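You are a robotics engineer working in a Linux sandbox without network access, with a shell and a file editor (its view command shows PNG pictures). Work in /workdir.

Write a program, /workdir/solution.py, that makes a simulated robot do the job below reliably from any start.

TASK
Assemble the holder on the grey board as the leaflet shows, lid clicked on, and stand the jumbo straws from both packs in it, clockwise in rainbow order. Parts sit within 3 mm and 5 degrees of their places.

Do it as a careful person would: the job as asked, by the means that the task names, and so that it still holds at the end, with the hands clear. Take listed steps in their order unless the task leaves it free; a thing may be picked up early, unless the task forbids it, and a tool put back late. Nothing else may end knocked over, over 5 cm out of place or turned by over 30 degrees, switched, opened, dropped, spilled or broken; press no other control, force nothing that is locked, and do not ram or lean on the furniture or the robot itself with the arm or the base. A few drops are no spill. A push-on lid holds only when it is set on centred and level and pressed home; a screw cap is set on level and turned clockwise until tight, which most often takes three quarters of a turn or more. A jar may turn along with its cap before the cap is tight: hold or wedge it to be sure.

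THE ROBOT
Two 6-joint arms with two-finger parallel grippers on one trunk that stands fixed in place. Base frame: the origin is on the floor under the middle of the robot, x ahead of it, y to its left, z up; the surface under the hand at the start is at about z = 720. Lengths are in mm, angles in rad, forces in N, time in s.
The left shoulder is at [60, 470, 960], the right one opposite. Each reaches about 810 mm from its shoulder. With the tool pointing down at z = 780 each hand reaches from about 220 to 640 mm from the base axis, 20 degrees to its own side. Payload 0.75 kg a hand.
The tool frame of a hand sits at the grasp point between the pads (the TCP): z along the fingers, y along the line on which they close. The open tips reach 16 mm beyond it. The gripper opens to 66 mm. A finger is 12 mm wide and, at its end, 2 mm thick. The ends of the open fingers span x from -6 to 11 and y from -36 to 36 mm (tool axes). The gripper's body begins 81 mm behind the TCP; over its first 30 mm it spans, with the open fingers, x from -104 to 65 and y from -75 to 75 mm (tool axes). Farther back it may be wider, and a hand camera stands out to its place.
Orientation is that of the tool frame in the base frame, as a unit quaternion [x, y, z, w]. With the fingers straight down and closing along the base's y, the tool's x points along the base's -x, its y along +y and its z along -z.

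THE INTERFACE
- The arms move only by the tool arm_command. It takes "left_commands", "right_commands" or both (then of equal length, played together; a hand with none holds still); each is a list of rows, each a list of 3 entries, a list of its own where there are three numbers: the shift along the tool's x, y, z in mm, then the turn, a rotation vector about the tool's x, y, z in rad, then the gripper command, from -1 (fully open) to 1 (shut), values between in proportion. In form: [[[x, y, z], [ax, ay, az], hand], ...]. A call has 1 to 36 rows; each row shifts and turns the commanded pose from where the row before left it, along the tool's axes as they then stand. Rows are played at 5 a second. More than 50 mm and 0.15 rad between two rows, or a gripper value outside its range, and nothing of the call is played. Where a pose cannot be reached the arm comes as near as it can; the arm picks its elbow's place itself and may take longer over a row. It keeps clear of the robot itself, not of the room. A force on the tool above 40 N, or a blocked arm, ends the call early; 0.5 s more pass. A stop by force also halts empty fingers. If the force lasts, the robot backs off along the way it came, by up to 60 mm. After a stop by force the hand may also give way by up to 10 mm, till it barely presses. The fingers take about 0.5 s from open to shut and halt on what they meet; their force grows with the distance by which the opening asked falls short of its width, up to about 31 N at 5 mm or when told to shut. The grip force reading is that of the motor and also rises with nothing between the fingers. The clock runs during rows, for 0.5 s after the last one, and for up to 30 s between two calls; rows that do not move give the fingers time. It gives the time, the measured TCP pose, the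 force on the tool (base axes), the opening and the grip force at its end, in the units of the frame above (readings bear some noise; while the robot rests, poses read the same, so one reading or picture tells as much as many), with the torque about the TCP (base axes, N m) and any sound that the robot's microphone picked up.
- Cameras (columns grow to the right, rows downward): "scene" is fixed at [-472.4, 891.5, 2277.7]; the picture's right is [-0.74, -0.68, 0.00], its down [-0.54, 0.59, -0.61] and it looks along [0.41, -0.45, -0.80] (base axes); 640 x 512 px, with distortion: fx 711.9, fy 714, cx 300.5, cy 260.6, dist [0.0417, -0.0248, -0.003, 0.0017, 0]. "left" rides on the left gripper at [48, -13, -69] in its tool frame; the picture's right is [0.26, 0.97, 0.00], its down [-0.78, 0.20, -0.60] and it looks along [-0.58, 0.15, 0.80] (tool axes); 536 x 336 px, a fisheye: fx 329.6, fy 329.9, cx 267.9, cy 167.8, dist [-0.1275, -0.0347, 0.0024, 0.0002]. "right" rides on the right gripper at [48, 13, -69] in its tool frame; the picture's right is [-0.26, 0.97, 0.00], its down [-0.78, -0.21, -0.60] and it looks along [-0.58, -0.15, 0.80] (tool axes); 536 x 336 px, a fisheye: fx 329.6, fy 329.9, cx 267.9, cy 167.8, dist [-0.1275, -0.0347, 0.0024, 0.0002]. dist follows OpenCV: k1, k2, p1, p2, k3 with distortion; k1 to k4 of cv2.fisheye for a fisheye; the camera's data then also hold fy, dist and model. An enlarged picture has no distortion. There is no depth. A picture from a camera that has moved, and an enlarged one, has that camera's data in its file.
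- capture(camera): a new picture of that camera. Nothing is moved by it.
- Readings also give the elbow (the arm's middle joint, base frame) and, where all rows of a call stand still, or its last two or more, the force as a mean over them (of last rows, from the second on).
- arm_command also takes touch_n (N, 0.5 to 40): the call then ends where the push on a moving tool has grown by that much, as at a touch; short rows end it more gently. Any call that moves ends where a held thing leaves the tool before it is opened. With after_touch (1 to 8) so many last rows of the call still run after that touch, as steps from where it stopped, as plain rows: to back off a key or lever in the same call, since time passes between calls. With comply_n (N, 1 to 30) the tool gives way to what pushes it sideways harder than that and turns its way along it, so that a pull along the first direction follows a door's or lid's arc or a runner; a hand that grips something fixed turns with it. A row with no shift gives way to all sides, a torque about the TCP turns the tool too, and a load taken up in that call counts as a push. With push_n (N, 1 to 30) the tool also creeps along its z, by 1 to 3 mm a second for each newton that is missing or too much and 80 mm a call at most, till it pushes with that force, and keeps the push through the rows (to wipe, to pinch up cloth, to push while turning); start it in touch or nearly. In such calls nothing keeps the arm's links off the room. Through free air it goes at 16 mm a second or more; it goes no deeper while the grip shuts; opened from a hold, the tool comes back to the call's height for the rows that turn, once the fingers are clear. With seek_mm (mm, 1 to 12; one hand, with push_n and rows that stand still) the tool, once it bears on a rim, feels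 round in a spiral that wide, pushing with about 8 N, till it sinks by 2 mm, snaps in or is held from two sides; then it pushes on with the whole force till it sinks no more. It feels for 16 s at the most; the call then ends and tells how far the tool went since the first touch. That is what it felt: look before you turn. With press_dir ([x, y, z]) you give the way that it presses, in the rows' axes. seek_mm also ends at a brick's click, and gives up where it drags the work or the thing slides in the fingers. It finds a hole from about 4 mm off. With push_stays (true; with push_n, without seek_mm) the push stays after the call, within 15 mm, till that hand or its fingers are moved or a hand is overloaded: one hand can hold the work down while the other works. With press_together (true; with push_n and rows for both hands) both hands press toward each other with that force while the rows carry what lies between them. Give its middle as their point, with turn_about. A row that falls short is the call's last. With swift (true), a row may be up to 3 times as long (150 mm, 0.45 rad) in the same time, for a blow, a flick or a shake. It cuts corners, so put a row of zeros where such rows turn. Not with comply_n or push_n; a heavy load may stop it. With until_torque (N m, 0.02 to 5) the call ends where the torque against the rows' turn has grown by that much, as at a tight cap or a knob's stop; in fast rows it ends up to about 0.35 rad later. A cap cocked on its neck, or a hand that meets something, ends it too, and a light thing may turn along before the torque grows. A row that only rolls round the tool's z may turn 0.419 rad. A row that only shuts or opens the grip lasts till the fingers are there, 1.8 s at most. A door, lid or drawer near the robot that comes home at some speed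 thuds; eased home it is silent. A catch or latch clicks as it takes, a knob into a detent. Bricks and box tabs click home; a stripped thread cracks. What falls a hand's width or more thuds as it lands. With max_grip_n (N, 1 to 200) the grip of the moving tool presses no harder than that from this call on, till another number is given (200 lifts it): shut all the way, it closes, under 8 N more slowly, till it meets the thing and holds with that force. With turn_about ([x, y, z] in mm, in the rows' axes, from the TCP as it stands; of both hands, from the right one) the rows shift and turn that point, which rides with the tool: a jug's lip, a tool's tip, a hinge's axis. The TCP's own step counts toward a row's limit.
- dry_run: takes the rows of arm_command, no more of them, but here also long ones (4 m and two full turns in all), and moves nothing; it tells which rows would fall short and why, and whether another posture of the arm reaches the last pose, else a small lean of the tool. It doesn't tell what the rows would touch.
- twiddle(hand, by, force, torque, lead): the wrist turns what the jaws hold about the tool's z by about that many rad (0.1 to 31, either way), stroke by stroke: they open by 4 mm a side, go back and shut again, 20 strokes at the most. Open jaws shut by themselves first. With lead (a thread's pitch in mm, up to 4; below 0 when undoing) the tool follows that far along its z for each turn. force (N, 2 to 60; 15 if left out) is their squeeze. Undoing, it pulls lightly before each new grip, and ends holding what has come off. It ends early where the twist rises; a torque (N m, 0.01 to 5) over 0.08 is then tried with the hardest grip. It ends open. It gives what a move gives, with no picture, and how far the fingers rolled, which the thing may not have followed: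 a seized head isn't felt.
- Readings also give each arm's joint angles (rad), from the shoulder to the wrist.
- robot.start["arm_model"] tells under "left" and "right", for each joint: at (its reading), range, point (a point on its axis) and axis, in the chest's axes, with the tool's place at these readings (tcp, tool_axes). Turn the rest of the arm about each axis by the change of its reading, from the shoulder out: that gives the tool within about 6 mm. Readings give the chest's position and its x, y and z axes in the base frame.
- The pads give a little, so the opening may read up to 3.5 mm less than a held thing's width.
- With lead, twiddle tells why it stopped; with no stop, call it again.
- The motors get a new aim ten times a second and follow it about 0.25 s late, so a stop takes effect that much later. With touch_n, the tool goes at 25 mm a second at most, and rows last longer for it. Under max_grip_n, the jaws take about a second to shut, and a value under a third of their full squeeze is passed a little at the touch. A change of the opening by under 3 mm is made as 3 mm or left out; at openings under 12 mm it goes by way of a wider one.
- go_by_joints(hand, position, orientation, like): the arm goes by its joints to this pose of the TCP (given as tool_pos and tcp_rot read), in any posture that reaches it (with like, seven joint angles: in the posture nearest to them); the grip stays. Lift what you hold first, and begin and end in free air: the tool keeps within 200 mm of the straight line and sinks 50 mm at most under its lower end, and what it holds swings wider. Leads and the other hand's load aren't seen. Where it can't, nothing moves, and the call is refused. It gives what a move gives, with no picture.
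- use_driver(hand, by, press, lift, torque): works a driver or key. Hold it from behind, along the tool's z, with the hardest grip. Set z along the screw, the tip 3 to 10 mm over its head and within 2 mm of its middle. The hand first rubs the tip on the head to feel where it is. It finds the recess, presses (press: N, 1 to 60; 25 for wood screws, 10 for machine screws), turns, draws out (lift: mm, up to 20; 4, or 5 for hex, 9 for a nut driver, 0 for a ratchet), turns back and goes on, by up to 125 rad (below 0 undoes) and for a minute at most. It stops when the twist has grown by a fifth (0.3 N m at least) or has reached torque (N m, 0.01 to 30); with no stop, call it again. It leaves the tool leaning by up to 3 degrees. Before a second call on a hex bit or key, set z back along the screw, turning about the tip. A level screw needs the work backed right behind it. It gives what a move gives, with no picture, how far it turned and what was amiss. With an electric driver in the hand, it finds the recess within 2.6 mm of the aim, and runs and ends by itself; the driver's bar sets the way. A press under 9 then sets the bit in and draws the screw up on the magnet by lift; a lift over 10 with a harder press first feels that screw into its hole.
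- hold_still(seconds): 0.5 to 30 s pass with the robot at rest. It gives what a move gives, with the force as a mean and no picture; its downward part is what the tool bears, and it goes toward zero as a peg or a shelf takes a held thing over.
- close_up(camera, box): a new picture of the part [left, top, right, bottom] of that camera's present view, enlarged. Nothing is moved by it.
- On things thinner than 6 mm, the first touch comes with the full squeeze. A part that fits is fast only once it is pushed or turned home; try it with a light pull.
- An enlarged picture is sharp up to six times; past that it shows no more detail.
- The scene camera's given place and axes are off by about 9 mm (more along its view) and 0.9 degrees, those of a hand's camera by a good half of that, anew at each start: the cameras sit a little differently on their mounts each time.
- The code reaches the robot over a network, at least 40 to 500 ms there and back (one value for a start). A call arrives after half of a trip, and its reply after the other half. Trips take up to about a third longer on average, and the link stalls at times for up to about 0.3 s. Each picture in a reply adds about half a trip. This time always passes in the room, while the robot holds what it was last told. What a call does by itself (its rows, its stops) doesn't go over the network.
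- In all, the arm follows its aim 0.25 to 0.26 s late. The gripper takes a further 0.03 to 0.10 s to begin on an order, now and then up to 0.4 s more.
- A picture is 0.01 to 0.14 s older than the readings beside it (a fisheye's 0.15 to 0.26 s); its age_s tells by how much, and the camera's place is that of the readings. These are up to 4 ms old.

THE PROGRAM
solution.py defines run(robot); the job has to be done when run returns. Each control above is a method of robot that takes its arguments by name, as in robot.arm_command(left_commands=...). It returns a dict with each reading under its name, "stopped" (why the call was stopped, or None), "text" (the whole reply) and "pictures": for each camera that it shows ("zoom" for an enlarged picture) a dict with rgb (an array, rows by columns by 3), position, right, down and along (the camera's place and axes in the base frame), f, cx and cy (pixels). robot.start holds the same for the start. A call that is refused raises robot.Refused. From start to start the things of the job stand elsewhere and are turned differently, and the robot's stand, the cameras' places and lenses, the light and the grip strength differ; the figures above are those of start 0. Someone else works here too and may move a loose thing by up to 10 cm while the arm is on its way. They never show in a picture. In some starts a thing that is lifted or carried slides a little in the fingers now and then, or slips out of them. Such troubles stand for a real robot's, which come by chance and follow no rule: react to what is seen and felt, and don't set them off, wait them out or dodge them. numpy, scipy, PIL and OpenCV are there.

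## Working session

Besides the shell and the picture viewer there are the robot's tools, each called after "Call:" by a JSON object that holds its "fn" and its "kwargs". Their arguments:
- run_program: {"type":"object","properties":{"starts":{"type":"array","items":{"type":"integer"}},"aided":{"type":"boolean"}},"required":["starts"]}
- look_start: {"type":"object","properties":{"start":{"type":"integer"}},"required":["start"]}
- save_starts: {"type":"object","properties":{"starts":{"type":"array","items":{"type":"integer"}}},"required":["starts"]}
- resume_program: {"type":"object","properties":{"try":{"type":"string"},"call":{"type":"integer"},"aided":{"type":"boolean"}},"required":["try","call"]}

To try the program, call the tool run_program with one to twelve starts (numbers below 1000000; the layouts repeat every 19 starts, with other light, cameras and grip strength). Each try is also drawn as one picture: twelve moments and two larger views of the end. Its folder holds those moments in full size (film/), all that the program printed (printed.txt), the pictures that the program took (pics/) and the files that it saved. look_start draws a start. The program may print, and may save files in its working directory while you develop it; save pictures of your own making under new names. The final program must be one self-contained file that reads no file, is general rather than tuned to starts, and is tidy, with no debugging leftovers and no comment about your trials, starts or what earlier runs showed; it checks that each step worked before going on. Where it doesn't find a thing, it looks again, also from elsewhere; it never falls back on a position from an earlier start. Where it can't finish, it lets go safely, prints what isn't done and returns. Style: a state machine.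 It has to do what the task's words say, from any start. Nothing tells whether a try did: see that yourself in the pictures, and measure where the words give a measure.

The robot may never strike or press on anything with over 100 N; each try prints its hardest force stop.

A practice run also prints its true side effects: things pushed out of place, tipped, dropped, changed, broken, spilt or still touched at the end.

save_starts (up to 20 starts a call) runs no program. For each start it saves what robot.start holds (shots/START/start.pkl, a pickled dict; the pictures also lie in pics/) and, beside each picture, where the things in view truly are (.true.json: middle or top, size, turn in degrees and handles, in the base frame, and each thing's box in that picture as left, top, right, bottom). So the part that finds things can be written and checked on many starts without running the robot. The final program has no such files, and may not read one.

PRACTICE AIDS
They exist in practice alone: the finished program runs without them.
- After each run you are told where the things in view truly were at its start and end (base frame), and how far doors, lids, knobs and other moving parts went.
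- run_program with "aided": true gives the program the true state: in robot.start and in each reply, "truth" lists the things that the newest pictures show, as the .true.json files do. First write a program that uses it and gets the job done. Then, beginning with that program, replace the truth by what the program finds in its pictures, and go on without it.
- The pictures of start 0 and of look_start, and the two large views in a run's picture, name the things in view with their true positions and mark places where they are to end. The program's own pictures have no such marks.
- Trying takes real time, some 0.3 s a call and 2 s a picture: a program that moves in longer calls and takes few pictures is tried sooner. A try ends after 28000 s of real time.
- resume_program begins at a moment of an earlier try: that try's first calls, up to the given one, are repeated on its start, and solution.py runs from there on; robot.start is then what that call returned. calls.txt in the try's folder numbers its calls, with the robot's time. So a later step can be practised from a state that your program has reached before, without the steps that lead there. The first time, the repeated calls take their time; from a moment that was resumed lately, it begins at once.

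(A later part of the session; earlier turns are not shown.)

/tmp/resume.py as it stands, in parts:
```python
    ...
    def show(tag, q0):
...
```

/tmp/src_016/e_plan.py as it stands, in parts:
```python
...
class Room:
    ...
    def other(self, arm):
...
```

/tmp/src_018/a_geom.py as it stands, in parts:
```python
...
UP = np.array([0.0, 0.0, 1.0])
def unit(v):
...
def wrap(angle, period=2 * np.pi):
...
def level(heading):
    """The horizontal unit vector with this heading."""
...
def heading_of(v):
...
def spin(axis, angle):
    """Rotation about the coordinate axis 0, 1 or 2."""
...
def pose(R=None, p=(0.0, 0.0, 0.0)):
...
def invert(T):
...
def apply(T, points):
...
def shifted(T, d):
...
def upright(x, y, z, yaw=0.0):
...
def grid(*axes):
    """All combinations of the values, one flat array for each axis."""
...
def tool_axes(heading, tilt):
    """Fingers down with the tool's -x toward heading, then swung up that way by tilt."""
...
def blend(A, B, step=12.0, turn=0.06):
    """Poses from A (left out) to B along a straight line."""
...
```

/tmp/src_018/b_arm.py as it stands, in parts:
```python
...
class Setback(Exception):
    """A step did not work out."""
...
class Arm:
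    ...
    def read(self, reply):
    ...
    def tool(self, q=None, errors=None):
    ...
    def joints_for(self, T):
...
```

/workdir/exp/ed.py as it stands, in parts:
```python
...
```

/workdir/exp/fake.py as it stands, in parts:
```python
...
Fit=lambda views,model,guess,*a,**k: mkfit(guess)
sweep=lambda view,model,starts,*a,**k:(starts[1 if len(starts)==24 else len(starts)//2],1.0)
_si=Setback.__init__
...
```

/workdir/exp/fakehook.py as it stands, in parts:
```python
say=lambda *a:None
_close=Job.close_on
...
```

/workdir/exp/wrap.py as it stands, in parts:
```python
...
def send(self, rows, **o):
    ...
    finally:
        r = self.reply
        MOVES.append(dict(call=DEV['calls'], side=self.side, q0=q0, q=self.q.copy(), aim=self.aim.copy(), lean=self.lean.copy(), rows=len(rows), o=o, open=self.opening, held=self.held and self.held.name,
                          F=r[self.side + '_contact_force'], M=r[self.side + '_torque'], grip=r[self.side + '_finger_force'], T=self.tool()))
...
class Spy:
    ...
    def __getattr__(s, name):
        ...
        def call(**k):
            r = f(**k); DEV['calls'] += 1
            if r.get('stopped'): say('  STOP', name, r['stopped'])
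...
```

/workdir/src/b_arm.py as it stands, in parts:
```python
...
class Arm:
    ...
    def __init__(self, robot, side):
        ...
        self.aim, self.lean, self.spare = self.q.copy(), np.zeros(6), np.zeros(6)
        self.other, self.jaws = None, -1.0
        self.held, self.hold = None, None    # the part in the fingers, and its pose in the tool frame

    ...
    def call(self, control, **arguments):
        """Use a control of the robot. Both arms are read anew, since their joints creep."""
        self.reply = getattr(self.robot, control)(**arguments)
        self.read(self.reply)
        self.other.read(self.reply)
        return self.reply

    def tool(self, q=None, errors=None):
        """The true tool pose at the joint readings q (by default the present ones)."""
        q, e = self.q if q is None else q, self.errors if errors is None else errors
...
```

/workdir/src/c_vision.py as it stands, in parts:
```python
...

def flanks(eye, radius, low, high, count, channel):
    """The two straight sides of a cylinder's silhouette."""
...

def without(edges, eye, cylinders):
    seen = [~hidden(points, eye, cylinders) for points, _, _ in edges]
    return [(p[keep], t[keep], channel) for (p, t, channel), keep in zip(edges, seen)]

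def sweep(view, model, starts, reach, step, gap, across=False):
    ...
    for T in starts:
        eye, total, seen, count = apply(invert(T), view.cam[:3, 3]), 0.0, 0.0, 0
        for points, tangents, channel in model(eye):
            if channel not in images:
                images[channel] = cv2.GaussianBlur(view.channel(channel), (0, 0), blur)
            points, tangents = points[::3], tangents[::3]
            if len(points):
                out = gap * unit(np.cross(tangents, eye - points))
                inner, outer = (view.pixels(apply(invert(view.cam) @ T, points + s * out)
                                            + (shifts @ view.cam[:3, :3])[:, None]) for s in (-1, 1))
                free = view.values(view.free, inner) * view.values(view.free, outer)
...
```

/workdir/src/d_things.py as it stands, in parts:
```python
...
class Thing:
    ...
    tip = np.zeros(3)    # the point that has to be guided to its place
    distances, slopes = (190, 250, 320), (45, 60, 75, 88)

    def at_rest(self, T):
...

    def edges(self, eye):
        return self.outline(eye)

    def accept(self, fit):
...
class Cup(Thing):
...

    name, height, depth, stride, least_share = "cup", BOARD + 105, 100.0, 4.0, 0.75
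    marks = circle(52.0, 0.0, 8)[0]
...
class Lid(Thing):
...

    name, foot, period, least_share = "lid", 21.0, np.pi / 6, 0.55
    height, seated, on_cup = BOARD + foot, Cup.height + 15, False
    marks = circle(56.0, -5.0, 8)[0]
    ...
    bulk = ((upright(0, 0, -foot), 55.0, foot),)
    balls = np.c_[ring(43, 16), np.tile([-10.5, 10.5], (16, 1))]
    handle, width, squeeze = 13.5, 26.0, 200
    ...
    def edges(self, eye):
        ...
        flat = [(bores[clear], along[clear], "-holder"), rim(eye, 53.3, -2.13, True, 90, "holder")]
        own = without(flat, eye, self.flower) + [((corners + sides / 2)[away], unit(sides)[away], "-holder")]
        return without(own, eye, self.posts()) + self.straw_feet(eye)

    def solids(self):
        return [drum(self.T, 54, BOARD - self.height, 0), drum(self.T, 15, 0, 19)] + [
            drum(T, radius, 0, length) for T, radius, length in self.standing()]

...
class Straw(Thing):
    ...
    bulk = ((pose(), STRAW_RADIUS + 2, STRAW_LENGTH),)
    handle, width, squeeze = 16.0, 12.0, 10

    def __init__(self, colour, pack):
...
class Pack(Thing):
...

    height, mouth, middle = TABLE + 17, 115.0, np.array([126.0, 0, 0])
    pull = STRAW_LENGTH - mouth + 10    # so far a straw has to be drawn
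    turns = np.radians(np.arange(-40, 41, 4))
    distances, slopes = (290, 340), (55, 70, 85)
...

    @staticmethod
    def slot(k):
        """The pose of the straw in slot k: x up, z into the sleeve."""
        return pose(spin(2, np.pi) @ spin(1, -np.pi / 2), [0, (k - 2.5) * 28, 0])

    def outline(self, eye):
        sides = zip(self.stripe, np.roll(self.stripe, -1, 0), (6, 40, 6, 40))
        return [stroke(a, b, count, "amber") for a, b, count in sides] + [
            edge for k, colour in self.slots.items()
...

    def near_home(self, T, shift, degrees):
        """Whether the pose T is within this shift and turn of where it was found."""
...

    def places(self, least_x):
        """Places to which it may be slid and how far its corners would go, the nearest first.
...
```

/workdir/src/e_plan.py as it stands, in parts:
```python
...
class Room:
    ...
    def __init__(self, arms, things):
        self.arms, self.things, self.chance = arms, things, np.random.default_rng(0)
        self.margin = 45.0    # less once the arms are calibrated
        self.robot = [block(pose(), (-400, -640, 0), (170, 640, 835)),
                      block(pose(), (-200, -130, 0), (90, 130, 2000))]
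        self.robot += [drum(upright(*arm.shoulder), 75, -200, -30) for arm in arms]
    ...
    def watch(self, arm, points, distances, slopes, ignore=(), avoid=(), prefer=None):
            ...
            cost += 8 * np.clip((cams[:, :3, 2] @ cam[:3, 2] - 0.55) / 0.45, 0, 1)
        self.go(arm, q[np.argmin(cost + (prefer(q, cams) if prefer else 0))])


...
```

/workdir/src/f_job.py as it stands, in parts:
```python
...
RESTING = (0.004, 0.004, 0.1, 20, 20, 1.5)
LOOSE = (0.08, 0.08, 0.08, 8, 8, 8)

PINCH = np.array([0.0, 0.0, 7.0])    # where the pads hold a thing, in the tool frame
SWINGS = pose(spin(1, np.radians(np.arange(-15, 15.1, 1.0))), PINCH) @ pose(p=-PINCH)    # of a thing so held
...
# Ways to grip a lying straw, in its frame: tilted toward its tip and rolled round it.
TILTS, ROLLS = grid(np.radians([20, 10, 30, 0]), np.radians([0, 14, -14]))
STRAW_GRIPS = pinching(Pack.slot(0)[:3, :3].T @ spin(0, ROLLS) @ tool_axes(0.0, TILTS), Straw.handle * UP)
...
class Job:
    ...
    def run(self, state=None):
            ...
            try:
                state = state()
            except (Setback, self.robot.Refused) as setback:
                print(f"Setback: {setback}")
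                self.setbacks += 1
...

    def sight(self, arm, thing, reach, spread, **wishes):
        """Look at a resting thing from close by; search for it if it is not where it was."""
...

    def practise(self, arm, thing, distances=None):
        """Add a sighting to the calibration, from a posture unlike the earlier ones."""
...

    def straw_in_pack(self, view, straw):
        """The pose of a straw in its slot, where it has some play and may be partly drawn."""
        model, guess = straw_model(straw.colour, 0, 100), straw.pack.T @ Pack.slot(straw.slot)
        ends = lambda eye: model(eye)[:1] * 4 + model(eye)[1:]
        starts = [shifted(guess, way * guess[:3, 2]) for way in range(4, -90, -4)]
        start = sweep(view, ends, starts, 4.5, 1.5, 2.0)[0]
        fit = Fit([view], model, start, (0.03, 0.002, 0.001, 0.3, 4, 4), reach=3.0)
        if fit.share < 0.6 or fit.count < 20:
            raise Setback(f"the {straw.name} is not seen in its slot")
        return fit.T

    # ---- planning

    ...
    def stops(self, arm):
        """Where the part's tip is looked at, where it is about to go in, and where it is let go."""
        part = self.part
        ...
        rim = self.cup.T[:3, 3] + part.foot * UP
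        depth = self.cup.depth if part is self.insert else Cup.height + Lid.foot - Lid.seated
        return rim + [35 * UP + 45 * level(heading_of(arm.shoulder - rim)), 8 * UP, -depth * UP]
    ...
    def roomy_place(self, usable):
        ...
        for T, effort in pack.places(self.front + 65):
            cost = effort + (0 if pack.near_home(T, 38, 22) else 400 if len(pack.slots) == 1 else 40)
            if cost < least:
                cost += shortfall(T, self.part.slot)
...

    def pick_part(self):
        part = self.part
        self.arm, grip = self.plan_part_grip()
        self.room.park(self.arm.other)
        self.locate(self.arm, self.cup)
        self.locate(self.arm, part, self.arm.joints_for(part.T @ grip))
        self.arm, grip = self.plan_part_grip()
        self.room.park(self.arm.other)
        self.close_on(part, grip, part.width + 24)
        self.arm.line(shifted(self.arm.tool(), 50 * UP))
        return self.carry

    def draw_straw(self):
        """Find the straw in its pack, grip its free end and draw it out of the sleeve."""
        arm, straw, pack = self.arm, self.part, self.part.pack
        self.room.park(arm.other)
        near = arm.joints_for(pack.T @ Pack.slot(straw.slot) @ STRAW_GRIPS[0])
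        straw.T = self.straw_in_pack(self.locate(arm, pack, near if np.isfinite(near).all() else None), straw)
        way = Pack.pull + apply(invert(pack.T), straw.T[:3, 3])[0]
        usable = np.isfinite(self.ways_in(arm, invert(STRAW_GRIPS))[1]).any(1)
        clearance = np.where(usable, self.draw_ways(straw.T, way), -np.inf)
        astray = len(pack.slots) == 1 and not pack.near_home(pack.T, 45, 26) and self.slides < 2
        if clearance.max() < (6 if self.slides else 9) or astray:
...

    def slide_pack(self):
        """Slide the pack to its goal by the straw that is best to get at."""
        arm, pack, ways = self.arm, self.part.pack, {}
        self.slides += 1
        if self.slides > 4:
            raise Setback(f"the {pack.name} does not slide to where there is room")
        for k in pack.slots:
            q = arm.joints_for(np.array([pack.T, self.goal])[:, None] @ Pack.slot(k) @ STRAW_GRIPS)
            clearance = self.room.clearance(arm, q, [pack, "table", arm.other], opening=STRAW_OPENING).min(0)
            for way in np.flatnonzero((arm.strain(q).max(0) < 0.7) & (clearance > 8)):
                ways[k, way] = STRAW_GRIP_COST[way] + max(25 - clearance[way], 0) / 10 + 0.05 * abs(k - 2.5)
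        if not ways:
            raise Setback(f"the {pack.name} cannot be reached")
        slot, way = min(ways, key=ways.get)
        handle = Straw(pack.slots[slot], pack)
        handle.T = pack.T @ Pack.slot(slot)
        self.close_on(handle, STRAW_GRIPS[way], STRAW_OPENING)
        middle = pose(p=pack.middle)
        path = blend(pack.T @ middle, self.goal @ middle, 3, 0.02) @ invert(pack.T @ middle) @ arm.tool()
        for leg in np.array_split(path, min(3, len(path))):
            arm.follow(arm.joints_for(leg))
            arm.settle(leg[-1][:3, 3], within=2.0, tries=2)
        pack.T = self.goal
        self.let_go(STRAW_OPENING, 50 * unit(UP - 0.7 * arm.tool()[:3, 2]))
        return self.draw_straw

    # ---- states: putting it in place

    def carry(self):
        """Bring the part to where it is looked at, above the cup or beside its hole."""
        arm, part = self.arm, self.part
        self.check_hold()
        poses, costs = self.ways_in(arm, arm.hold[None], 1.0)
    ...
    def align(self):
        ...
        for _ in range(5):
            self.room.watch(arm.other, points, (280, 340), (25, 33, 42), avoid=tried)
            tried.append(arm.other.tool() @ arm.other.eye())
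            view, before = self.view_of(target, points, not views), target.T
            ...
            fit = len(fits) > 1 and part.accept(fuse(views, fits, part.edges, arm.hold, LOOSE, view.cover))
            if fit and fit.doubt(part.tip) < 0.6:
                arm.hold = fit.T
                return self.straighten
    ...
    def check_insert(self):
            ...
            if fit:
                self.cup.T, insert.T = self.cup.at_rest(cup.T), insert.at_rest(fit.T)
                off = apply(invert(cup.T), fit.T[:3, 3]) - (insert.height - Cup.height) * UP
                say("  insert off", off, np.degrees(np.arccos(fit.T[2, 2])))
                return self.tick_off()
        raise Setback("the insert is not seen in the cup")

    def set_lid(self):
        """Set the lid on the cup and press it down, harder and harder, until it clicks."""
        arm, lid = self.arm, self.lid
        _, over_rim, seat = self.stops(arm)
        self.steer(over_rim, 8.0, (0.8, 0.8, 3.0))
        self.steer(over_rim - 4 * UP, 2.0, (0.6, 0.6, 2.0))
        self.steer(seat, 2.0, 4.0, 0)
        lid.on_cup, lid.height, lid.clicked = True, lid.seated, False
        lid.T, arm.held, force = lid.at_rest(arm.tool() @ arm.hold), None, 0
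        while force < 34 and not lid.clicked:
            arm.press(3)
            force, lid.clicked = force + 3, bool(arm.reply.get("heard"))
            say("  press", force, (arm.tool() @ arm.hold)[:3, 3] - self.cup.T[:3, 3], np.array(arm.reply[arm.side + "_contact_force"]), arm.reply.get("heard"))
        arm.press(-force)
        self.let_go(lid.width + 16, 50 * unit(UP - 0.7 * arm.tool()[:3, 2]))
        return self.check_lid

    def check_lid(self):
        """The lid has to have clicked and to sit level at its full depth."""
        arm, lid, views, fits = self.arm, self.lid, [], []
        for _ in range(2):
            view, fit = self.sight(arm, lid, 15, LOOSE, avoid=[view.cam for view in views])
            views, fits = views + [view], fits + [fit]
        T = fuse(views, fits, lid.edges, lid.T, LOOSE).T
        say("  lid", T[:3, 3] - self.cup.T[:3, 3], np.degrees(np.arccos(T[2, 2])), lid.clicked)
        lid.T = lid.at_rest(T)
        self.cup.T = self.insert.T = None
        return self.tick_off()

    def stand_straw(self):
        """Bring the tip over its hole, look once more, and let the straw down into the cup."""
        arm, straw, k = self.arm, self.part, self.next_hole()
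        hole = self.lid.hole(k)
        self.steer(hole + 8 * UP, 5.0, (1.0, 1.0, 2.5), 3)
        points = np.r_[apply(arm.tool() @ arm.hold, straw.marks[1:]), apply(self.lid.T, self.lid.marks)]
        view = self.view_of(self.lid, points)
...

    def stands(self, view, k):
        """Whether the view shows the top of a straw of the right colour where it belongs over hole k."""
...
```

```bash
cd /workdir && cat > /tmp/e.py <<'E'
exec(open('/workdir/exp/ed.py').read())
# --- vision
between(C,'def flanks(','\n\ndef without','''def flanks(eye, radius, low, high, count, channel, taper=0.0):
    """The two straight sides of a cylinder's silhouette. taper: the radius's growth along z."""
    span = np.hypot(eye[0], eye[1])
    if span < 1.2 * radius:
        return []
    right, left = level(heading_of(eye) + np.array([1, -1]) * np.arccos(radius / span))
    low, high = ([side * (radius + taper * z) + z * UP for side in (right, left)] for z in (low, high))
    return [stroke(low[0], high[0], count, channel), stroke(high[1], low[1], count, channel)]
''')
sub(C,'''            if channel not in images:
                images[channel] = cv2.GaussianBlur(view.channel(channel), (0, 0), blur)
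            points, tangents = points[::3], tangents[::3]
            if len(points):
''','''            points, tangents = points[::3], tangents[::3]
            if len(points) and channel != "step":
                if channel not in images:
                    images[channel] = cv2.GaussianBlur(view.channel(channel), (0, 0), blur)
''')
sub(C,'''        eye, total, seen, count = apply(invert(T), view.cam[:3, 3]), 0.0, 0.0, 0
''','''        eye, total, seen, count = apply(invert(T), view.cam[:3, 3]), np.zeros(len(shifts)), 0.0, 1
''')
# --- things
sub(D,'"cup", BOARD + 105, 100.0, 4.0, 0.75','"cup", BOARD + 105, 100.0, 4.0, 0.65')
sub(D,'''    def edges(self, eye):
        return [rim(eye, 49.85, -1.0, True, 90, "holder"), loop(circle(46.85, -1.0, 90)[0], "-light")]
''','''    @staticmethod
    def wall(eye):
        return flanks(eye, 49.7, -95, -8, 24, "step", taper=0.02) if eye[2] < 2 * np.hypot(*eye[:2]) else []

    def edges(self, eye):
        return [rim(eye, 49.85, -1.0, True, 90, "holder"), loop(circle(46.85, -1.0, 90)[0], "-light"),
                *self.wall(eye)]
''')
sub(D,'"lid", 21.0, np.pi / 6, 0.55','"lid", 22.6, np.pi / 6, 0.55')
sub(D,'Cup.height + 15, False','Cup.height + 15.5, False')
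sub(D,'balls = np.c_[ring(43, 16), np.tile([-10.5, 10.5], (16, 1))]','balls = np.c_[ring(42.5, 16), np.tile([-11.3, 11.3], (16, 1))]')
sub(D,'''        own = without(flat, eye, self.flower) + [((corners + sides / 2)[away], unit(sides)[away], "-holder")]
''','''        own = without(flat, eye, self.flower) + [((corners + sides / 2)[away], unit(sides)[away], "-holder")]
        if self.on_cup:
            own += without(placed(Cup.wall, upright(0, 0, Cup.height - self.seated), eye), eye, self.bulk)
        elif eye[2] < np.hypot(*eye[:2]):
            own += [rim(eye, 53.3, -self.foot, False, 90, "step"), *flanks(eye, 53.3, -19, -4, 6, "step")]
''')
E
python /tmp/e.py; cat > /tmp/t4.py <<'E'
exec(open('/workdir/exp/sv.py').read())
R={}
for run in ('018_start0','018_start1','018_start3','018_start7'):
    g=load(run); M=pickle.load(open(f'/workdir/runs/{run}/views.pkl','rb'))
    for n,m in M.items():
        t=m.get('tracks',[]); s=m.get('spots',[])
        if s and s[0][0] in('cup','lid') and n<45:
            v,pic,_=g(n); c={'cup':Cup,'lid':Lid}[s[0][0]](); c.accept=lambda f:f; f=c.spot(v,*s[0][1:])
            R.setdefault('spot '+s[0][0],[]).append(f and (round(f.share,2),f.count))
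        if t and t[0][0]=='cup':
            v,pic,_=g(n); c=Cup(); c.accept=lambda f:f; f=c.track(v,*t[0][1:]); v.cam=t[0][1][0]@invert(f.T)@v.cam
            R.setdefault('track cup',[]).append((round(f.share,2),f.count))
            if len(t)==2 and t[1][0]=='lid':
                l=Lid(); l.accept=lambda f:f; f=l.track(v,*t[1][1:]); R.setdefault('held lid',[]).append((round(f.share,2),f.count))
    for n,v,pic,lid,t in straw_views(run):
        lid.accept=lambda f:f; f=lid.track(v,*t[0][1:]); R.setdefault('lid %d'%(len(lid.straws)//4),[]).append((round(f.share,2),f.count))
for k,r in R.items():
    r=sorted(x for x in r if x); print(k,len(r),'worst',[(float(a),b) for a,b in r[:6]],'median',r[len(r)//2],'mincount',min(b for a,b in r))
E
OMP_NUM_THREADS=1 python -W ignore /tmp/t4.py 2>&1 | tail -30
```

```text
spot lid 36 worst [(0.91, 253), (0.92, 267), (0.94, 267), (0.94, 269), (0.95, 272), (0.95, 275)] median (np.float64(1.0), 283) mincount 253
spot cup 36 worst [(0.76, 143), (0.76, 144), (0.77, 149), (0.78, 150), (0.78, 151), (0.79, 149)] median (np.float64(0.89), 179) mincount 143
track cup 31 worst [(0.64, 109), (0.67, 54), (0.67, 105), (0.69, 55), (0.74, 133), (0.74, 137)] median (np.float64(0.81), 132) mincount 54
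held lid 13 worst [(0.47, 89), (0.58, 111), (0.62, 115), (0.63, 119), (0.68, 128), (0.69, 135)] median (np.float64(0.73), 139) mincount 89
lid 0 57 worst [(0.79, 168), (0.8, 150), (0.8, 181), (0.82, 189), (0.83, 136), (0.84, 184)] median (np.float64(0.93), 244) mincount 136
lid 1 78 worst [(0.66, 104), (0.68, 108), (0.7, 108), (0.75, 112), (0.77, 148), (0.79, 116)] median (np.float64(0.9), 123) mincount 104
lid 2 102 worst [(0.64, 91), (0.67, 100), (0.72, 112), (0.74, 113), (0.75, 114), (0.76, 114)] median (np.float64(0.89), 134) mincount 91
```

```bash
cd /workdir && cat > /tmp/e.py <<'E'
exec(open('/workdir/exp/ed.py').read())
sub(D,'100.0, 4.0, 0.65','100.0, 4.0, 0.62')
sub(D,'''    height, mouth, middle = TABLE + 17, 115.0, np.array([126.0, 0, 0])
''','''    height, mouth, middle = TABLE + 17, 115.0, np.array([126.0, 0, 0])
    least_share = 0.45    # the straws have play in their slots
''')
sub(D,'''    height, seated, on_cup = BOARD + foot, Cup.height + 15.5, False
''','''    height, seated, on_cup, clicked = BOARD + foot, Cup.height + 15.5, False, False
''')
# --- arm: sounds
sub(B,'''        self.other, self.jaws = None, -1.0
''','''        self.other, self.jaws, self.heard = None, -1.0, ""
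''')
between(B,'        self.reply = getattr(self.robot','\n    def tool(','''        reply = getattr(self.robot, control)(**arguments)
        self.read(reply)
        self.other.read(reply)
        self.heard += str(reply.get("heard") or "")
        return reply
''')
sub(W,'''        r = self.reply
''','''        r = DEV['reply']
''')
sub(W,"r = f(**k); DEV['calls'] += 1","r = DEV['reply'] = f(**k); DEV['calls'] += 1")
# --- room: other views after a setback
sub(P,'''        self.margin = 45.0    # less once the arms are calibrated
''','''        self.margin = 45.0    # less once the arms are calibrated
        self.variety = 0.0    # how much chance counts in the choice of a view
''')
sub(P,'''        self.go(arm, q[np.argmin(cost + (prefer(q, cams) if prefer else 0))])
''','''        cost += self.variety * self.chance.random(len(eyes))[which]
        self.go(arm, q[np.argmin(cost + (prefer(q, cams) if prefer else 0))])
''')
sub(J,'''            try:
                state = state()
''','''            self.room.variety = min(self.setbacks, 3) * 2.0
            try:
                state = state()
''')
between(J,'    def sight(','    def practise','''    def sight(self, arm, thing, reach, spread, details=(), **wishes):
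        """Look at a resting thing from close by; search for it if it is not where it was.

        details: further points of the thing that the picture should show."""
        guess = thing.at_rest(thing.T)
        for _ in range(3):
            marks = apply(guess, [*thing.marks, *details])
            self.room.watch(arm, marks, thing.distances, thing.slopes, [thing], **wishes)
            view, cover = arm.look(marks, 1.5 * reach), self.cover(thing)
            fit = thing.spot(view, guess, reach, spread, cover) or thing.track(view, [guess], reach, spread, cover)
            if fit:
                return view, fit
            thing.T = guess = thing.at_rest(self.search(arm, thing, guess, spread)[1].T)
            wishes["avoid"] = [view.cam]
        raise Setback(f"the {thing.name} is not seen clearly")

    def locate(self, arm, thing, near=None, details=()):
        """Measure where a resting thing is, if possible from a posture like the joint readings near."""
        prefer = None if near is None else lambda q, cams: np.nan_to_num(
            np.linalg.norm((q - near) * JOINT_COST, axis=1))
        view, fit = self.sight(arm, thing, 15, RESTING, details, prefer=prefer)
        thing.T = thing.at_rest(fit.T)
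        return view

''')
between(J,'    def straw_in_pack','    # ---- planning','''    def straw_in_pack(self, view, straw):
        """The pose of a straw in its slot, where it has some play and may be partly drawn."""
        model, guess = straw_model(straw.colour, 0, 100), straw.pack.T @ Pack.slot(straw.slot)
        ends = lambda eye: model(eye)[:1] * 4 + model(eye)[1:]
        starts = [shifted(guess, way * guess[:3, 2]) for way in range(4, -90, -4)]
        start = sweep(view, ends, starts, 7.5, 1.5, 2.0)[0]
        fit = Fit([view], model, start, (0.05, 0.002, 0.001, 0.3, 4, 4), reach=4.0)
        if fit.share < 0.6 or fit.count < 20:
            raise Setback(f"the {straw.name} is not seen in its slot")
        return fit.T

''')
sub(J,'''        near = arm.joints_for(pack.T @ Pack.slot(straw.slot) @ STRAW_GRIPS[0])
        straw.T = self.straw_in_pack(self.locate(arm, pack, near if np.isfinite(near).all() else None), straw)
''','''        slot, before = Pack.slot(straw.slot), pack.T
        view = self.locate(arm, pack, arm.joints_for(pack.T @ slot @ STRAW_GRIPS[0]),
                           apply(slot, np.outer([-8, 20, 45, 70], UP)))
        if np.linalg.norm(apply(pack.T, pack.middle) - apply(before, pack.middle)) > 20:
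            pack.home = pack.T @ invert(before) @ pack.home    # someone else has moved it
        straw.T = self.straw_in_pack(view, straw)
''')
between(J,'    def slide_pack','    # ---- states: putting','''    def slide_pack(self):
        """Slide the pack to its goal by the straw that is best to get at.

        The straw goes a little farther and back, to allow for its play in the slot."""
        arm, pack, ways = self.arm, self.part.pack, {}
        self.slides += 1
        if self.slides > 4:
            raise Setback(f"the {pack.name} does not slide to where there is room")
        middle = pose(p=pack.middle)
        play = pose(spin(2, -0.07 * np.clip((invert(pack.T) @ self.goal)[1, 3] / 4, -1, 1)))
        stations = np.array([pack.T @ middle, self.goal @ middle @ play, self.goal @ middle])
        for k in pack.slots:
            q = arm.joints_for(stations[:, None] @ invert(middle) @ Pack.slot(k) @ STRAW_GRIPS)
            clearance = self.room.clearance(arm, q, [pack, "table", arm.other], opening=STRAW_OPENING).min(0)
            for way in np.flatnonzero((arm.strain(q).max(0) < 0.7) & (clearance > 8)):
                ways[k, way] = STRAW_GRIP_COST[way] + max(25 - clearance[way], 0) / 10 + 0.05 * abs(k - 2.5)
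        if not ways:
            raise Setback(f"the {pack.name} cannot be reached")
        slot, way = min(ways, key=ways.get)
        handle = Straw(pack.slots[slot], pack)
        handle.T = pack.T @ Pack.slot(slot)
        self.close_on(handle, STRAW_GRIPS[way], STRAW_OPENING)
        grip = invert(stations[0]) @ arm.tool()
        legs = np.array_split(blend(*stations[:2], 3, 0.02), 3) + [blend(*stations[1:], 3, 0.02)]
        for leg in (leg @ grip for leg in legs if len(leg)):
            arm.follow(arm.joints_for(leg))
            arm.settle(leg[-1][:3, 3], within=2.0, tries=2)
        pack.T = self.goal
        self.let_go(STRAW_OPENING, 50 * unit(UP - 0.7 * arm.tool()[:3, 2]))
        return self.draw_straw

''')
sub(J,'''            self.room.watch(arm.other, points, (280, 340), (25, 33, 42), avoid=tried)
''','''            self.room.watch(arm.other, points, (280, 340), part.held_slopes, avoid=tried)
''')
sub(D,'''    distances, slopes = (190, 250, 320), (45, 60, 75, 88)
''','''    distances, slopes, held_slopes = (190, 250, 320), (45, 60, 75, 88), (33, 40, 47)
''')
sub(D,'''    handle, width, squeeze = 16.0, 12.0, 10
''','''    handle, width, squeeze, held_slopes = 16.0, 12.0, 10, (25, 33, 42)
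''')
sub(J,'''            if fit and fit.doubt(part.tip) < 0.6:
''','''            if fit and fit.doubt(part.tip) < (0.35 if len(tried) < 3 else 0.6):
''')
between(J,'                self.cup.T, insert.T = self.cup.at_rest(cup.T)','    def stands(','''                off = apply(invert(cup.T), fit.T[:3, 3]) - (insert.height - Cup.height) * UP
                say("  insert off", off, np.degrees(np.arccos(fit.T[2, 2])))
                self.cup.T, insert.T = self.cup.at_rest(cup.T), fit.T
                if np.hypot(*off[:2]) < 2.8 and off[2] < 4 and fit.T[2, 2] > np.cos(np.radians(4)):
                    return self.tick_off()
                print("The insert is not seated: taking it up again.")
                return self.pick_part
        before = self.cup.T
        self.locate(arm, self.cup)
        insert.T = shifted(insert.T, (self.cup.T - before)[:3, 3])
        raise Setback("the insert is not seen in the cup")

    def set_lid(self):
        """Set the lid on the cup and press it down, harder and harder, until it clicks."""
        arm, lid = self.arm, self.lid
        _, over_rim, seat = self.stops(arm)
        self.steer(over_rim, 8.0, (0.8, 0.8, 3.0))
        self.steer(over_rim - 4 * UP, 2.0, (0.6, 0.6, 2.0))
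        arm.heard, force = "", 0
        self.steer(seat, 2.0, 4.0, 0)
        lid.on_cup, lid.height = True, lid.seated
        lid.T, arm.held = lid.at_rest(arm.tool() @ arm.hold), None
        while force < 34 and not lid.clicked:
            arm.press(3)
            force, lid.clicked = force + 3, bool(arm.heard)
            say("  press", force, (arm.tool() @ arm.hold)[:3, 3] - self.cup.T[:3, 3], np.array(DEV["reply"][arm.side + "_contact_force"]), arm.heard)
        arm.press(-force)
        self.let_go(lid.width + 16, 50 * unit(UP - 0.7 * arm.tool()[:3, 2]))
        return self.check_lid

    def check_lid(self):
        """The lid has to have clicked, and to sit level at its full depth."""
        arm, lid, views, fits = self.arm, self.lid, [], []
        for _ in range(2):
            view, fit = self.sight(arm, lid, 15, LOOSE, avoid=[view.cam for view in views])
            views, fits = views + [view], fits + [fit]
        lid.T = fuse(views, fits, lid.edges, fits[-1].T, LOOSE).T
        lid.clicked |= "snap" in arm.heard
        say("  lid", lid.T[:3, 3] - self.cup.T[:3, 3], np.degrees(np.arccos(lid.T[2, 2])), lid.clicked)
        if not lid.clicked:
            print("The lid has not clicked: taking it up again.")
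            return self.pick_part
        if abs(lid.T[2, 3] - lid.seated) > 3 or lid.T[2, 2] < np.cos(np.radians(2)):
            raise Setback("the lid is not seen to sit level on the cup")
        lid.T, self.cup.T, self.insert.T = lid.at_rest(lid.T), None, None
        return self.tick_off()

    def stand_straw(self):
        """Bring the tip over its hole, look once more, and let the straw down into the cup."""
        arm, straw, k = self.arm, self.part, self.next_hole()
        hole, marks = self.lid.hole(k), apply(self.lid.T, self.lid.marks)
        self.steer(hole + 8 * UP, 5.0, (1.0, 1.0, 2.5), 3)
        view = self.view_of(self.lid, np.r_[apply(arm.tool() @ arm.hold, straw.marks), marks])
        guess = arm.tool() @ arm.hold
        fit = view and straw.accept(Fit([view], straw.edges, guess, HELD, self.cover(straw), 3.0))
        if not fit or np.hypot(*(apply(fit.T, straw.tip) - apply(guess, straw.tip))[:2]) > 2.5:
            raise Setback(f"the {straw.name} or the holder has shifted")
        arm.hold = invert(arm.tool()) @ fit.T
        arm.settle(hole + 6 * UP, apply(arm.hold, straw.tip), (0.7, 0.7, 3.5), 5)
        if not self.steer(hole - 12 * UP, 2.0, (3.0, 3.0, 5.0), 0):
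            raise Setback(f"the {straw.name} does not go into its hole")
        goal = self.lowest(hole + (STRAW_TOP + 20 - STRAW_LENGTH - hole[2]) * UP)
        for point in np.linspace(hole, goal, 3)[1:]:
            self.steer(point, 6.0, (2.0, 2.0, 4.0), 1)
        if not self.view_of(self.lid, marks):
            raise Setback("the holder is not seen under the straw")
        straw.hole, self.lid.straws[k] = k, straw.colour
        self.let_go(STRAW_OPENING, 40 * unit(UP - 0.7 * arm.tool()[:3, 2]))
        return self.check_straw

''')
sub(J,'''LOOSE = (0.08, 0.08, 0.08, 8, 8, 8)
''','''LOOSE = (0.08, 0.08, 0.08, 8, 8, 8)
HELD = (0.004, 0.01, 0.001, 1, 1, 0.3)
''')
between(J,'    def pick_part','    def draw_straw','''    def pick_part(self):
        """Take the insert or the lid from where it stands, or from the cup if it sits badly there."""
        part = self.part
        again = part.in_cup if part is self.insert else part.on_cup
        for look in (not again, False):
            self.arm, grip = self.plan_part_grip()
            self.room.park(self.arm.other)
            if look:
                self.locate(self.arm, self.cup)
                self.locate(self.arm, part, self.arm.joints_for(part.T @ grip))
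        self.close_on(part, grip, part.width + 24)
        self.setbacks += again
        part.in_cup = part.on_cup = False
        rise = Cup.height + 20 + part.foot - part.T[2, 3] if again else 50
        self.arm.line(shifted(self.arm.tool(), rise * UP))
        return self.carry

''')
E
python /tmp/e.py && ./mk.sh dev && cat > /tmp/t5.py <<'E'
import sys; sys.argv=['x']
exec(open('/workdir/exp/fake.py').read())
W=truth(13); f=Fake(13); job=f.job=Job(f)
job.cup.T,job.insert.T,job.lid.T,job.leaflet.T=W['cup'],W['insert'],W['lid'],W['leaflet']; job.insert.T[2,3]=734
job.room.keep_above(BOARD); job.part=part=job.insert; part.yaw=-1.57
print(W['cup'][:3,3],W['leaflet'][:3,3])
heading,tilt=grid(np.arange(24)*np.pi/12,np.radians(np.arange(0,56,5)))
grips=pinching(tool_axes(heading,tilt),part.handle*UP)
for arm in job.arms:
    q=arm.joints_for(np.array([part.T,shifted(part.T,50*UP)])[:,None]@grips)
    cl=job.room.clearance(arm,q,[part,'table',arm.other],opening=40).min(0); st=arm.strain(q).max(0)
    turns=np.arange(-12,12)*np.pi/12; axes=spin(2,part.yaw+turns); poses=pose(axes,job.stops(arm)[:,None]-axes@part.tip)
    for i in np.flatnonzero((st<1)&(cl>3)):
        q2=arm.joints_for(poses@grips[i]); c2=job.room.clearance(arm,q2,[arm.other,part],loaded=False,opening=26).min(0); s2=arm.strain(q2).max(0)
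        j=np.argmax(np.where(s2<1,c2-10*s2,-99))
        if s2[j]<1 and c2[j]>-8: print(arm.side,'head %.0f tilt %.0f pick cl %.0f strain %.2f | turn %.0f cl %.1f strain %.2f'%(np.degrees(heading[i]),np.degrees(tilt[i]),cl[i],st[i],np.degrees(turns[j]),c2[j],s2[j]))
E
python /tmp/t5.py 2>&1 | tail -30
```

```text
1833 solution.py
[509.  66. 831.] [634.  52. 720.]
left head 30 tilt 35 pick cl 17 strain 0.74 | turn 75 cl -3.6 strain 0.00
left head 30 tilt 40 pick cl 14 strain 0.44 | turn -30 cl -6.6 strain 0.00
left head 45 tilt 35 pick cl 20 strain 0.70 | turn 60 cl -3.6 strain 0.00
left head 45 tilt 40 pick cl 18 strain 0.40 | turn -45 cl -6.6 strain 0.00
left head 60 tilt 35 pick cl 27 strain 0.98 | turn 45 cl -3.6 strain 0.00
left head 60 tilt 40 pick cl 21 strain 0.64 | turn -60 cl -6.6 strain 0.00
right head 60 tilt 35 pick cl 27 strain 0.48 | turn 75 cl -3.6 strain 0.77
right head 60 tilt 40 pick cl 21 strain 0.53 | turn 75 cl -6.6 strain 0.30
right head 75 tilt 35 pick cl 33 strain 0.00 | turn 60 cl -3.6 strain 0.77
right head 75 tilt 40 pick cl 30 strain 0.00 | turn 60 cl -6.6 strain 0.30
right head 90 tilt 35 pick cl 48 strain 0.00 | turn 45 cl -3.6 strain 0.77
right head 90 tilt 40 pick cl 48 strain 0.00 | turn 45 cl -6.6 strain 0.30
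right head 105 tilt 35 pick cl 53 strain 0.14 | turn 30 cl -3.6 strain 0.77
right head 105 tilt 40 pick cl 54 strain 0.33 | turn 30 cl -6.6 strain 0.30
right head 120 tilt 35 pick cl 58 strain 0.60 | turn 15 cl -3.6 strain 0.77
right head 120 tilt 40 pick cl 60 strain 0.94 | turn 15 cl -6.6 strain 0.30
right head 135 tilt 35 pick cl 63 strain 0.74 | turn 0 cl -3.6 strain 0.77
right head 150 tilt 35 pick cl 67 strain 0.42 | turn -15 cl -3.6 strain 0.77
right head 150 tilt 40 pick cl 66 strain 0.69 | turn -15 cl -6.6 strain 0.30
right head 165 tilt 35 pick cl 71 strain 0.00 | turn -30 cl -3.6 strain 0.77
right head 165 tilt 40 pick cl 71 strain 0.03 | turn -30 cl -6.6 strain 0.30
right head 180 tilt 35 pick cl 77 strain 0.00 | turn -45 cl -3.6 strain 0.77
right head 180 tilt 40 pick cl 77 strain 0.00 | turn -45 cl -6.6 strain 0.30
right head 195 tilt 35 pick cl 71 strain 0.07 | turn -60 cl -3.6 strain 0.77
right head 195 tilt 40 pick cl 70 strain 0.09 | turn -60 cl -6.6 strain 0.30
right head 210 tilt 35 pick cl 58 strain 0.89 | turn -75 cl -3.6 strain 0.77
right head 210 tilt 40 pick cl 57 strain 0.98 | turn -75 cl -6.6 strain 0.30
```

```bash
cd /workdir && cat > /tmp/e.py <<'E'
exec(open('/workdir/exp/ed.py').read())
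sub(J,'''        """Where the part's tip is looked at, where it is about to go in, and where it is let go."""''','''        """Where the part's tip is looked at, where it is about to go in, and how far in it has to go."""''')
sub(J,'''        depth = self.cup.depth if part is self.insert else''','''        depth = Cup.depth - 16 if part is self.insert else''')
sub(J,'''        _, over_rim, seat = self.stops(arm)
        self.steer(over_rim, 8.0, (0.8, 0.8, 3.0))
        for share''','''        over_rim, seat = self.stops(arm)[1], apply(self.cup.T, (insert.foot - Cup.depth) * UP)
        self.steer(over_rim, 8.0, (0.8, 0.8, 3.0))
        for share''')
E
python /tmp/e.py; cat > /tmp/t6.py <<'E'
import sys; sys.argv=['x']
exec(open('/workdir/exp/fake.py').read())
TILTS,ROLLS=grid(np.radians([20,10,30,0]),np.radians([0,14,-14,28,-28]))
STRAW_GRIPS=pinching(Pack.slot(0)[:3,:3].T@spin(0,ROLLS)@tool_axes(0.0,TILTS),Straw.handle*UP)
for st in (1,12):
    W=truth(st); f=Fake(st); job=f.job=Job(f)
    job.lid.T=shifted(W['cup'],[0,0,15]); job.lid.height=846; job.lid.straws={k:'red' for k in range(12)}; job.leaflet.T=W['leaflet']; job.room.keep_above(BOARD)
    pack=job.packs[1]; pack.T=pack.home=W['right pack']; pack.slots={4:'purple'}; job.part=Straw('purple',pack); job.arm=job.right
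    print(st,W['cup'][:3,3],W['leaflet'][:3,3],pack.T[:3,3],np.degrees(heading_of(pack.T[:3,0])))
    mid=apply(pack.home,pack.middle)
    for turn in (20,24,27):
        for r in (38,46):
            best=(-99,)
            for a in np.radians(np.arange(150,300,10)):
                T=upright(*(mid+r*level(a)),heading_of(pack.home[:3,0])+np.radians(turn))@pose(p=-pack.middle)
                c=job.draw_ways(T@Pack.slot(4),Pack.pull); k=c.argmax()
                best=max(best,(round(c[k],1),round(np.degrees(a)),round(np.degrees(TILTS[k])),round(np.degrees(ROLLS[k])),round(c[np.abs(ROLLS)<.3].max(),1)))
            print('  turn',turn,'r',r,[float(b) for b in best])
E
python /tmp/t6.py 2>&1 | tail -30
```

```text
1 [465.  61. 831.] [565.  56. 720.] [ 578.6 -181.1  737. ] -100.0
  turn 20 r 38 [19.3, 190.0, 10.0, 28.0, 17.3]
  turn 20 r 46 [26.0, 180.0, 0.0, 28.0, 24.8]
  turn 24 r 38 [27.7, 200.0, 10.0, 28.0, 26.1]
  turn 24 r 46 [33.9, 190.0, 0.0, 14.0, 33.9]
  turn 27 r 38 [33.9, 190.0, 0.0, 14.0, 33.9]
  turn 27 r 46 [40.6, 200.0, 0.0, 14.0, 40.6]
12 [407. -59. 831.] [507. -64. 720.] [ 540.5 -280.8  737. ] -87.0
  turn 20 r 38 [6.9, 200.0, 10.0, 14.0, 6.9]
  turn 20 r 46 [13.4, 200.0, 10.0, 14.0, 13.4]
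  turn 24 r 38 [14.8, 200.0, 0.0, 14.0, 14.8]
  turn 24 r 46 [20.4, 210.0, 10.0, 14.0, 20.4]
  turn 27 r 38 [21.6, 210.0, 0.0, 14.0, 21.6]
  turn 27 r 46 [27.6, 210.0, 0.0, 14.0, 27.6]
```

```bash
cd /workdir && cat > /tmp/t6.py <<'E'
import sys; sys.argv=['x']
exec(open('/workdir/exp/fake.py').read())
for st in (1,12):
    W=truth(st); f=Fake(st); job=f.job=Job(f)
    job.lid.T=shifted(W['cup'],[0,0,15]); job.lid.height=846; job.lid.straws={(3-k)%12:'red' for k in range(11)}; job.leaflet.T=W['leaflet']; job.room.keep_above(BOARD)
    pack=job.packs[1]; pack.T=pack.home=W['right pack']; pack.slots={4:'purple'}; job.part=Straw('purple',pack); job.arm=job.right; job.front=W['cup'][0,3]-100
    usable=np.isfinite(job.ways_in(job.arm,invert(STRAW_GRIPS))[1]).any(1)
    print(st,usable.astype(int),job.front+65,apply(pack.home,pack.middle))
    for T,e in pack.places(job.front+65):
        if pack.near_home(T,45,25):
            c=job.draw_ways(T@Pack.slot(4),Pack.pull)
            if c.max()>9: print('  ',(apply(T,pack.middle)-apply(pack.home,pack.middle))[:2],round(np.degrees(wrap(heading_of(T[:3,0])-heading_of(pack.home[:3,0])))),round(c.max()),c[usable].max().round())
E
python /tmp/t6.py 2>&1 | awk '/^[0-9]/{n=0} n++<6'; grep -A1 "== draw_straw purple straw of the right" runs/018_start1/log.txt | cut -c1-130; grep "leaflet" runs/018_start*/log.txt | grep -v " v[0-9]" | cut -c1-120
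```

```text
1 [1 1 1 0 0 0 0 0 0 0 0 0] 430.0 [ 556.7 -305.2  737. ]
   [-40.   0.] 16 10 -inf
   [-40. -10.] 16 10 -inf
   [-30.   0.] 20 11 -inf
   [-30. -10.] 20 11 -inf
   [-30.  10.] 20 11 -inf
12 [1 1 1 1 1 1 1 1 1 0 0 0] 372.0 [ 547.1 -406.6  737. ]
   [-40. -10.] 20 10 8.0
   [-40. -20.] 20 11 11.0
   [-30. -10.] 24 10 8.0
   [-30. -20.] 24 12 12.0
   [-30. -30.] 24 13 13.0
[837] == draw_straw purple straw of the right pack t=1209
[841]   v143 right right pack: ok share 1.00 n 155 at [ 494.7 -188.1  736.6] off [ 0.1 -0.1 -0.2 -0.5  0.4 -0.4]
--
[861] == draw_straw purple straw of the right pack t=1234
[864]   v145 right right pack: ok share 0.99 n 154 at [ 482.5 -200.   736.1] off [ 0.7  0.1 -2.5 -2.7  4.1 -0.9]
--
[882] == draw_straw purple straw of the right pack t=1254
[885]   v147 right right pack: ok share 1.00 n 155 at [ 481.9 -201.7  736. ] off [ 0.4  0.2 -2.3 -1.2  3.  -1. ]
runs/018_start0/log.txt:[108] leaflet [427.7  46.9 720. ] r[ 0.   0.  -0.1] 
runs/018_start1/log.txt:[108] leaflet [579.7  51.4 720. ] r[0.  0.  0.2] 
runs/018_start3/log.txt:[108] leaflet [431.6  -5.2 720. ] r[ 0.   0.  -0.3] 
runs/018_start7/log.txt:[108] leaflet [577.4 -44.8 720. ] r[0.  0.  0.5] 
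```

```bash
cd /workdir && cat > /tmp/e.py <<'E'
exec(open('/workdir/exp/ed.py').read())
between(D,'    def near_home','    def places','''    def astray(self, T):
        """How far the pose T is from where it was found; 1 is as much as a thing may be left out of place."""
        turn = wrap(heading_of(T[:3, 0]) - heading_of(self.home[:3, 0]))
        away = apply(T, self.middle) - apply(self.home, self.middle)
        return max(np.hypot(*away[:2]) / 50, abs(turn) / np.radians(30))

''')
sub(J,'''            cost = effort + (0 if pack.near_home(T, 38, 22) else 400 if len(pack.slots) == 1 else 40)
''','''            cost = effort + max(pack.astray(T) - 0.74, 0) * (1500 if len(pack.slots) == 1 else 100)
''')
sub(J,'''not pack.near_home(pack.T, 45, 26) and self.slides < 2''','''pack.astray(pack.T) > 0.87 and self.slides < 3''')
sub(J,'np.radians([20, 10, 30, 0]), np.radians([0, 14, -14])','np.radians([20, 15, 10, 25, 30, 0]), np.radians([0, 14, -14])')
sub('/workdir/exp/fake.py','''starts[1 if len(starts)==24 else len(starts)//2]''','''starts[1 if len(starts)==24 else len(starts)//2]''')
E
python /tmp/e.py; echo "LEAF.update({0:(427.7,46.9),1:(579.7,51.4),3:(431.6,-5.2),7:(577.4,-44.8)})" >> exp/leaf.py; cat exp/leaf.py | head -3; sed -i 's/^say=lambda \*a:None/say=lambda *a:None; DEV={"reply":{"left_contact_force":0,"right_contact_force":0}}\n_pr=Arm.press\ndef press(self,n): _pr(self,n); self.heard="snap"\nArm.press=press/' exp/fakehook.py
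export OMP_NUM_THREADS=1; (python exp/fake.py 1 13 0 2 3 4 5 6 7 8 > /tmp/f1.txt 2>&1 &); python exp/fake.py 12 9 10 11 14 15 16 17 18 > /tmp/f2.txt 2>&1; sleep 45; cat /tmp/f1.txt /tmp/f2.txt | cut -c1-420
```

```text
LEAF={0:(426,48),13:(634,52)}
LEAF.update({0:(427.7,46.9),1:(579.7,51.4),3:(431.6,-5.2),7:(577.4,-44.8)})
insert left 30 lid left 5 rL0/0 gR15/0 MOVE [-40.   0.] 24 rR20/0 oL0/0 oR0/14 yL20/0 yR0/0 gL0/0 gR20/0 bL15/0 bR20/14 pL10/0 pR20/14 MOVE [-30. -30.] 24 pR20/14 Done.
1 713 calls 134 pics 3780 rows 40 s
insert right 40 lid left 10 rL10/0 gR10/0 MOVE [-20. -30.] 28 rR20/0 oL0/0 oR0/14 yL20/0 yR20/14 gL0/0 gR20/0 bL0/0 bR15/0 pL20/0    SETBACK purple straw of the right pack there is no room to draw the purple straw of the right pack
Setback: there is no room to draw the purple straw of the right pack
   SETBACK purple straw of the right pack there is no room to draw the purple straw of the right pack
Setback: there is no room to draw the purple straw of the right pack
Not done: purple straw of the right pack
13 656 calls 127 pics 3534 rows 43 s
insert left 10 lid left 0 rL20/0 oR20/0 MOVE [-30. -10.] 24 rR20/0 gL20/0 MOVE [-20.   0.] -8 oL20/0 oR20/14 yL20/14 yR20/0 gL15/0 gR20/-14 bL20/-14 bR20/0 pL20/0 pR20/0 Done.
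0 709 calls 134 pics 3727 rows 45 s
insert left 30 lid left 5 rL15/-14 rR20/0 oL0/0 oR15/14 yL20/0 yR20/0 gL0/0 gR20/0 bL15/0 bR20/0 pL20/0 pR10/0 Done.
2 677 calls 130 pics 3662 rows 30 s
insert right 0 lid left 0 rL20/0 rR0/0 gL20/0 MOVE [-10.   0.] -8 oL20/0 bR15/0 MOVE [-30. -10.] 20 oR20/14 yL20/14 yR20/0 gL20/0 gR20/-14 bL20/-14 bR20/0 pL20/0 pR20/0 Done.
3 714 calls 134 pics 3712 rows 38 s
insert right 15 lid left 30 rL0/-14 rR15/0 pL20/0 MOVE [-20.  20.] -12 oL10/-14 bR20/0 MOVE [-10.   0.] 12 oR15/14 yL20/0 yR15/0 gL20/-14 gR20/0 bL0/-14 bR20/0 pL20/0 pR20/0 Done.
4 713 calls 134 pics 3738 rows 28 s
insert right 20 lid left 0 rL20/0 rR20/0 oL15/0 gR20/0 MOVE [-30. -10.] 12 oR20/14 yL20/0 yR20/0 gL20/0 gR20/0 bL20/0 bR20/0 pL20/0 pR20/0 Done.
5 691 calls 132 pics 3735 rows 29 s
insert right 0 lid left 0 rL15/0 rR0/0 MOVE [-30. -40.] 28 rR20/0 gL15/0 MOVE [-20.   0.] -12 oL10/0 oR20/14 yL10/14 yR20/0 gL0/0 gR20/-14 bL15/-14 bR20/0 pL0/0 pR15/14 MOVE [-30. -20.] 20 pR20/14 Done.
6 729 calls 136 pics 3788 rows 45 s
insert right 15 lid left 25 rL0/0 rR20/0 oL0/-14 oR20/14 yL10/0 yR20/0 gL0/0 gR20/0 pL20/0 MOVE [-10.   0.] -4 bL0/-14 bR20/0 pL10/0 pR20/0 Done.
7 693 calls 132 pics 3713 rows 25 s
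insert left 10 lid left 0 rL20/0 rR15/0 oL20/0 gR20/0 MOVE [-20. -30.] 16 oR20/14 yL20/0 yR20/0 gL20/0 gR20/0 bL20/0 bR20/0 pL20/0 pR20/0 Done.
8 694 calls 132 pics 3808 rows 33 s
insert right 0 lid left 20 rL0/0 gR20/14 MOVE [-40. -10.] 24 rR20/0 pL20/0 MOVE [-30.   0.] -12 oL0/0 bR20/0 MOVE [-40. -30.] 32 oR20/14 yL20/0 yR20/0 gL0/0 gR20/0 bL10/-14 bR20/0 pL15/-14 pR15/14 MOVE [-30. -20.] 24 pR20/14 Done.
12 750 calls 138 pics 4093 rows 51 s
insert right 0 lid left 0 rL20/0 rR0/-14 gL20/0 MOVE [-20.   0.] -12 oL20/0 oR20/0 yL20/14 yR20/0 gL20/0 bR20/0 MOVE [0. 0.] -12 gR20/-14 bL20/-14 bR20/0 pL20/0 pR20/0 Done.
9 712 calls 134 pics 3617 rows 40 s
insert left 0 lid left 0 rL15/0 MOVE [-20.   0.] -12 rL0/0 rR15/0 oL15/-14 bR10/14 MOVE [-30. -20.] 24 oR0/14 yL10/14 yR15/0 gL10/0 bR20/0 MOVE [-20. -30.] 16 gR15/-14 pL20/14 MOVE [-30.  20.] -16 bL20/-14 bR20/0 pL20/14 pR20/14 Done.
10 748 calls 138 pics 3885 rows 53 s
insert right 0 lid left 0 rL10/0 MOVE [-30.  10.] -16 rL10/0 rR0/0 oL20/0 bR20/0 MOVE [-30. -10.] 12 oR10/14 yL0/14 yR10/0 gL20/0 bR20/0 MOVE [-30. -10.] 4 gR15/-14 bL15/-14 MOVE [-40.  10.] -20 bL15/-14 bR15/0 pL10/14 pR15/14 Done.
11 753 calls 138 pics 3835 rows 50 s
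insert right 0 lid left 15 rL20/0 rR20/0 oL20/-14 gR20/0 MOVE [-30. -20.] 20 oR20/14 yL20/0 yR20/0 gL15/0 gR20/0 pL20/0 MOVE [-10.   0.] -4 bL20/-14 bR20/0 pL20/0 pR20/0 Done.
14 704 calls 134 pics 3735 rows 34 s
insert right 25 lid left 5 rL20/-14 rR20/0 gL20/0 MOVE [-30.  10.] -16 oL20/0 gR20/0 MOVE [-30. -20.] 12 oR20/14 yL20/0 yR20/0 gL20/0 gR20/0 bL20/-14 bR20/0 pL20/0 pR20/0 Done.
15 710 calls 134 pics 3844 rows 35 s
insert right 0 lid right 5 pL20/0 MOVE [-20.   0.] -16 rL20/0 rR0/0 oL20/-14 bR20/0 MOVE [-20. -10.] 12 oR15/14 yL20/14 yR0/0 gL20/0 bR20/0 MOVE [-10. -20.] 8 gR15/-14 pL20/14 MOVE [-30.   0.] -20 bL20/-14 bR15/0 pL20/14 pR20/0 Done.
16 752 calls 138 pics 3859 rows 46 s
   SETBACK None the sightings do not agree
Setback: the sightings do not agree
   SETBACK None the sightings do not agree
Setback: the sightings do not agree
Not done: insert, lid, red straw of the left pack, red straw of the right pack, orange straw of the left pack, orange straw of the right pack, yellow straw of the left pack, yellow straw of the right pack, green straw of the left pack, green straw of the right pack, blue straw of the left pack, blue straw of the right pack, purple straw of the left pack, purple straw of the right pack
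17 175 calls 54 pics 1137 rows 24 s
insert left 0 lid left 0 rL20/0 rR10/0 oL20/0 bR20/14 MOVE [-30. -20.] 16 oR15/14 yL20/14 yR20/0 gL20/0 bR20/0 MOVE [-20. -20.] 12 gR20/-14 bL20/-14 bR20/0 pL20/0 pR20/14 Done.
18 717 calls 134 pics 3817 rows 37 s
```

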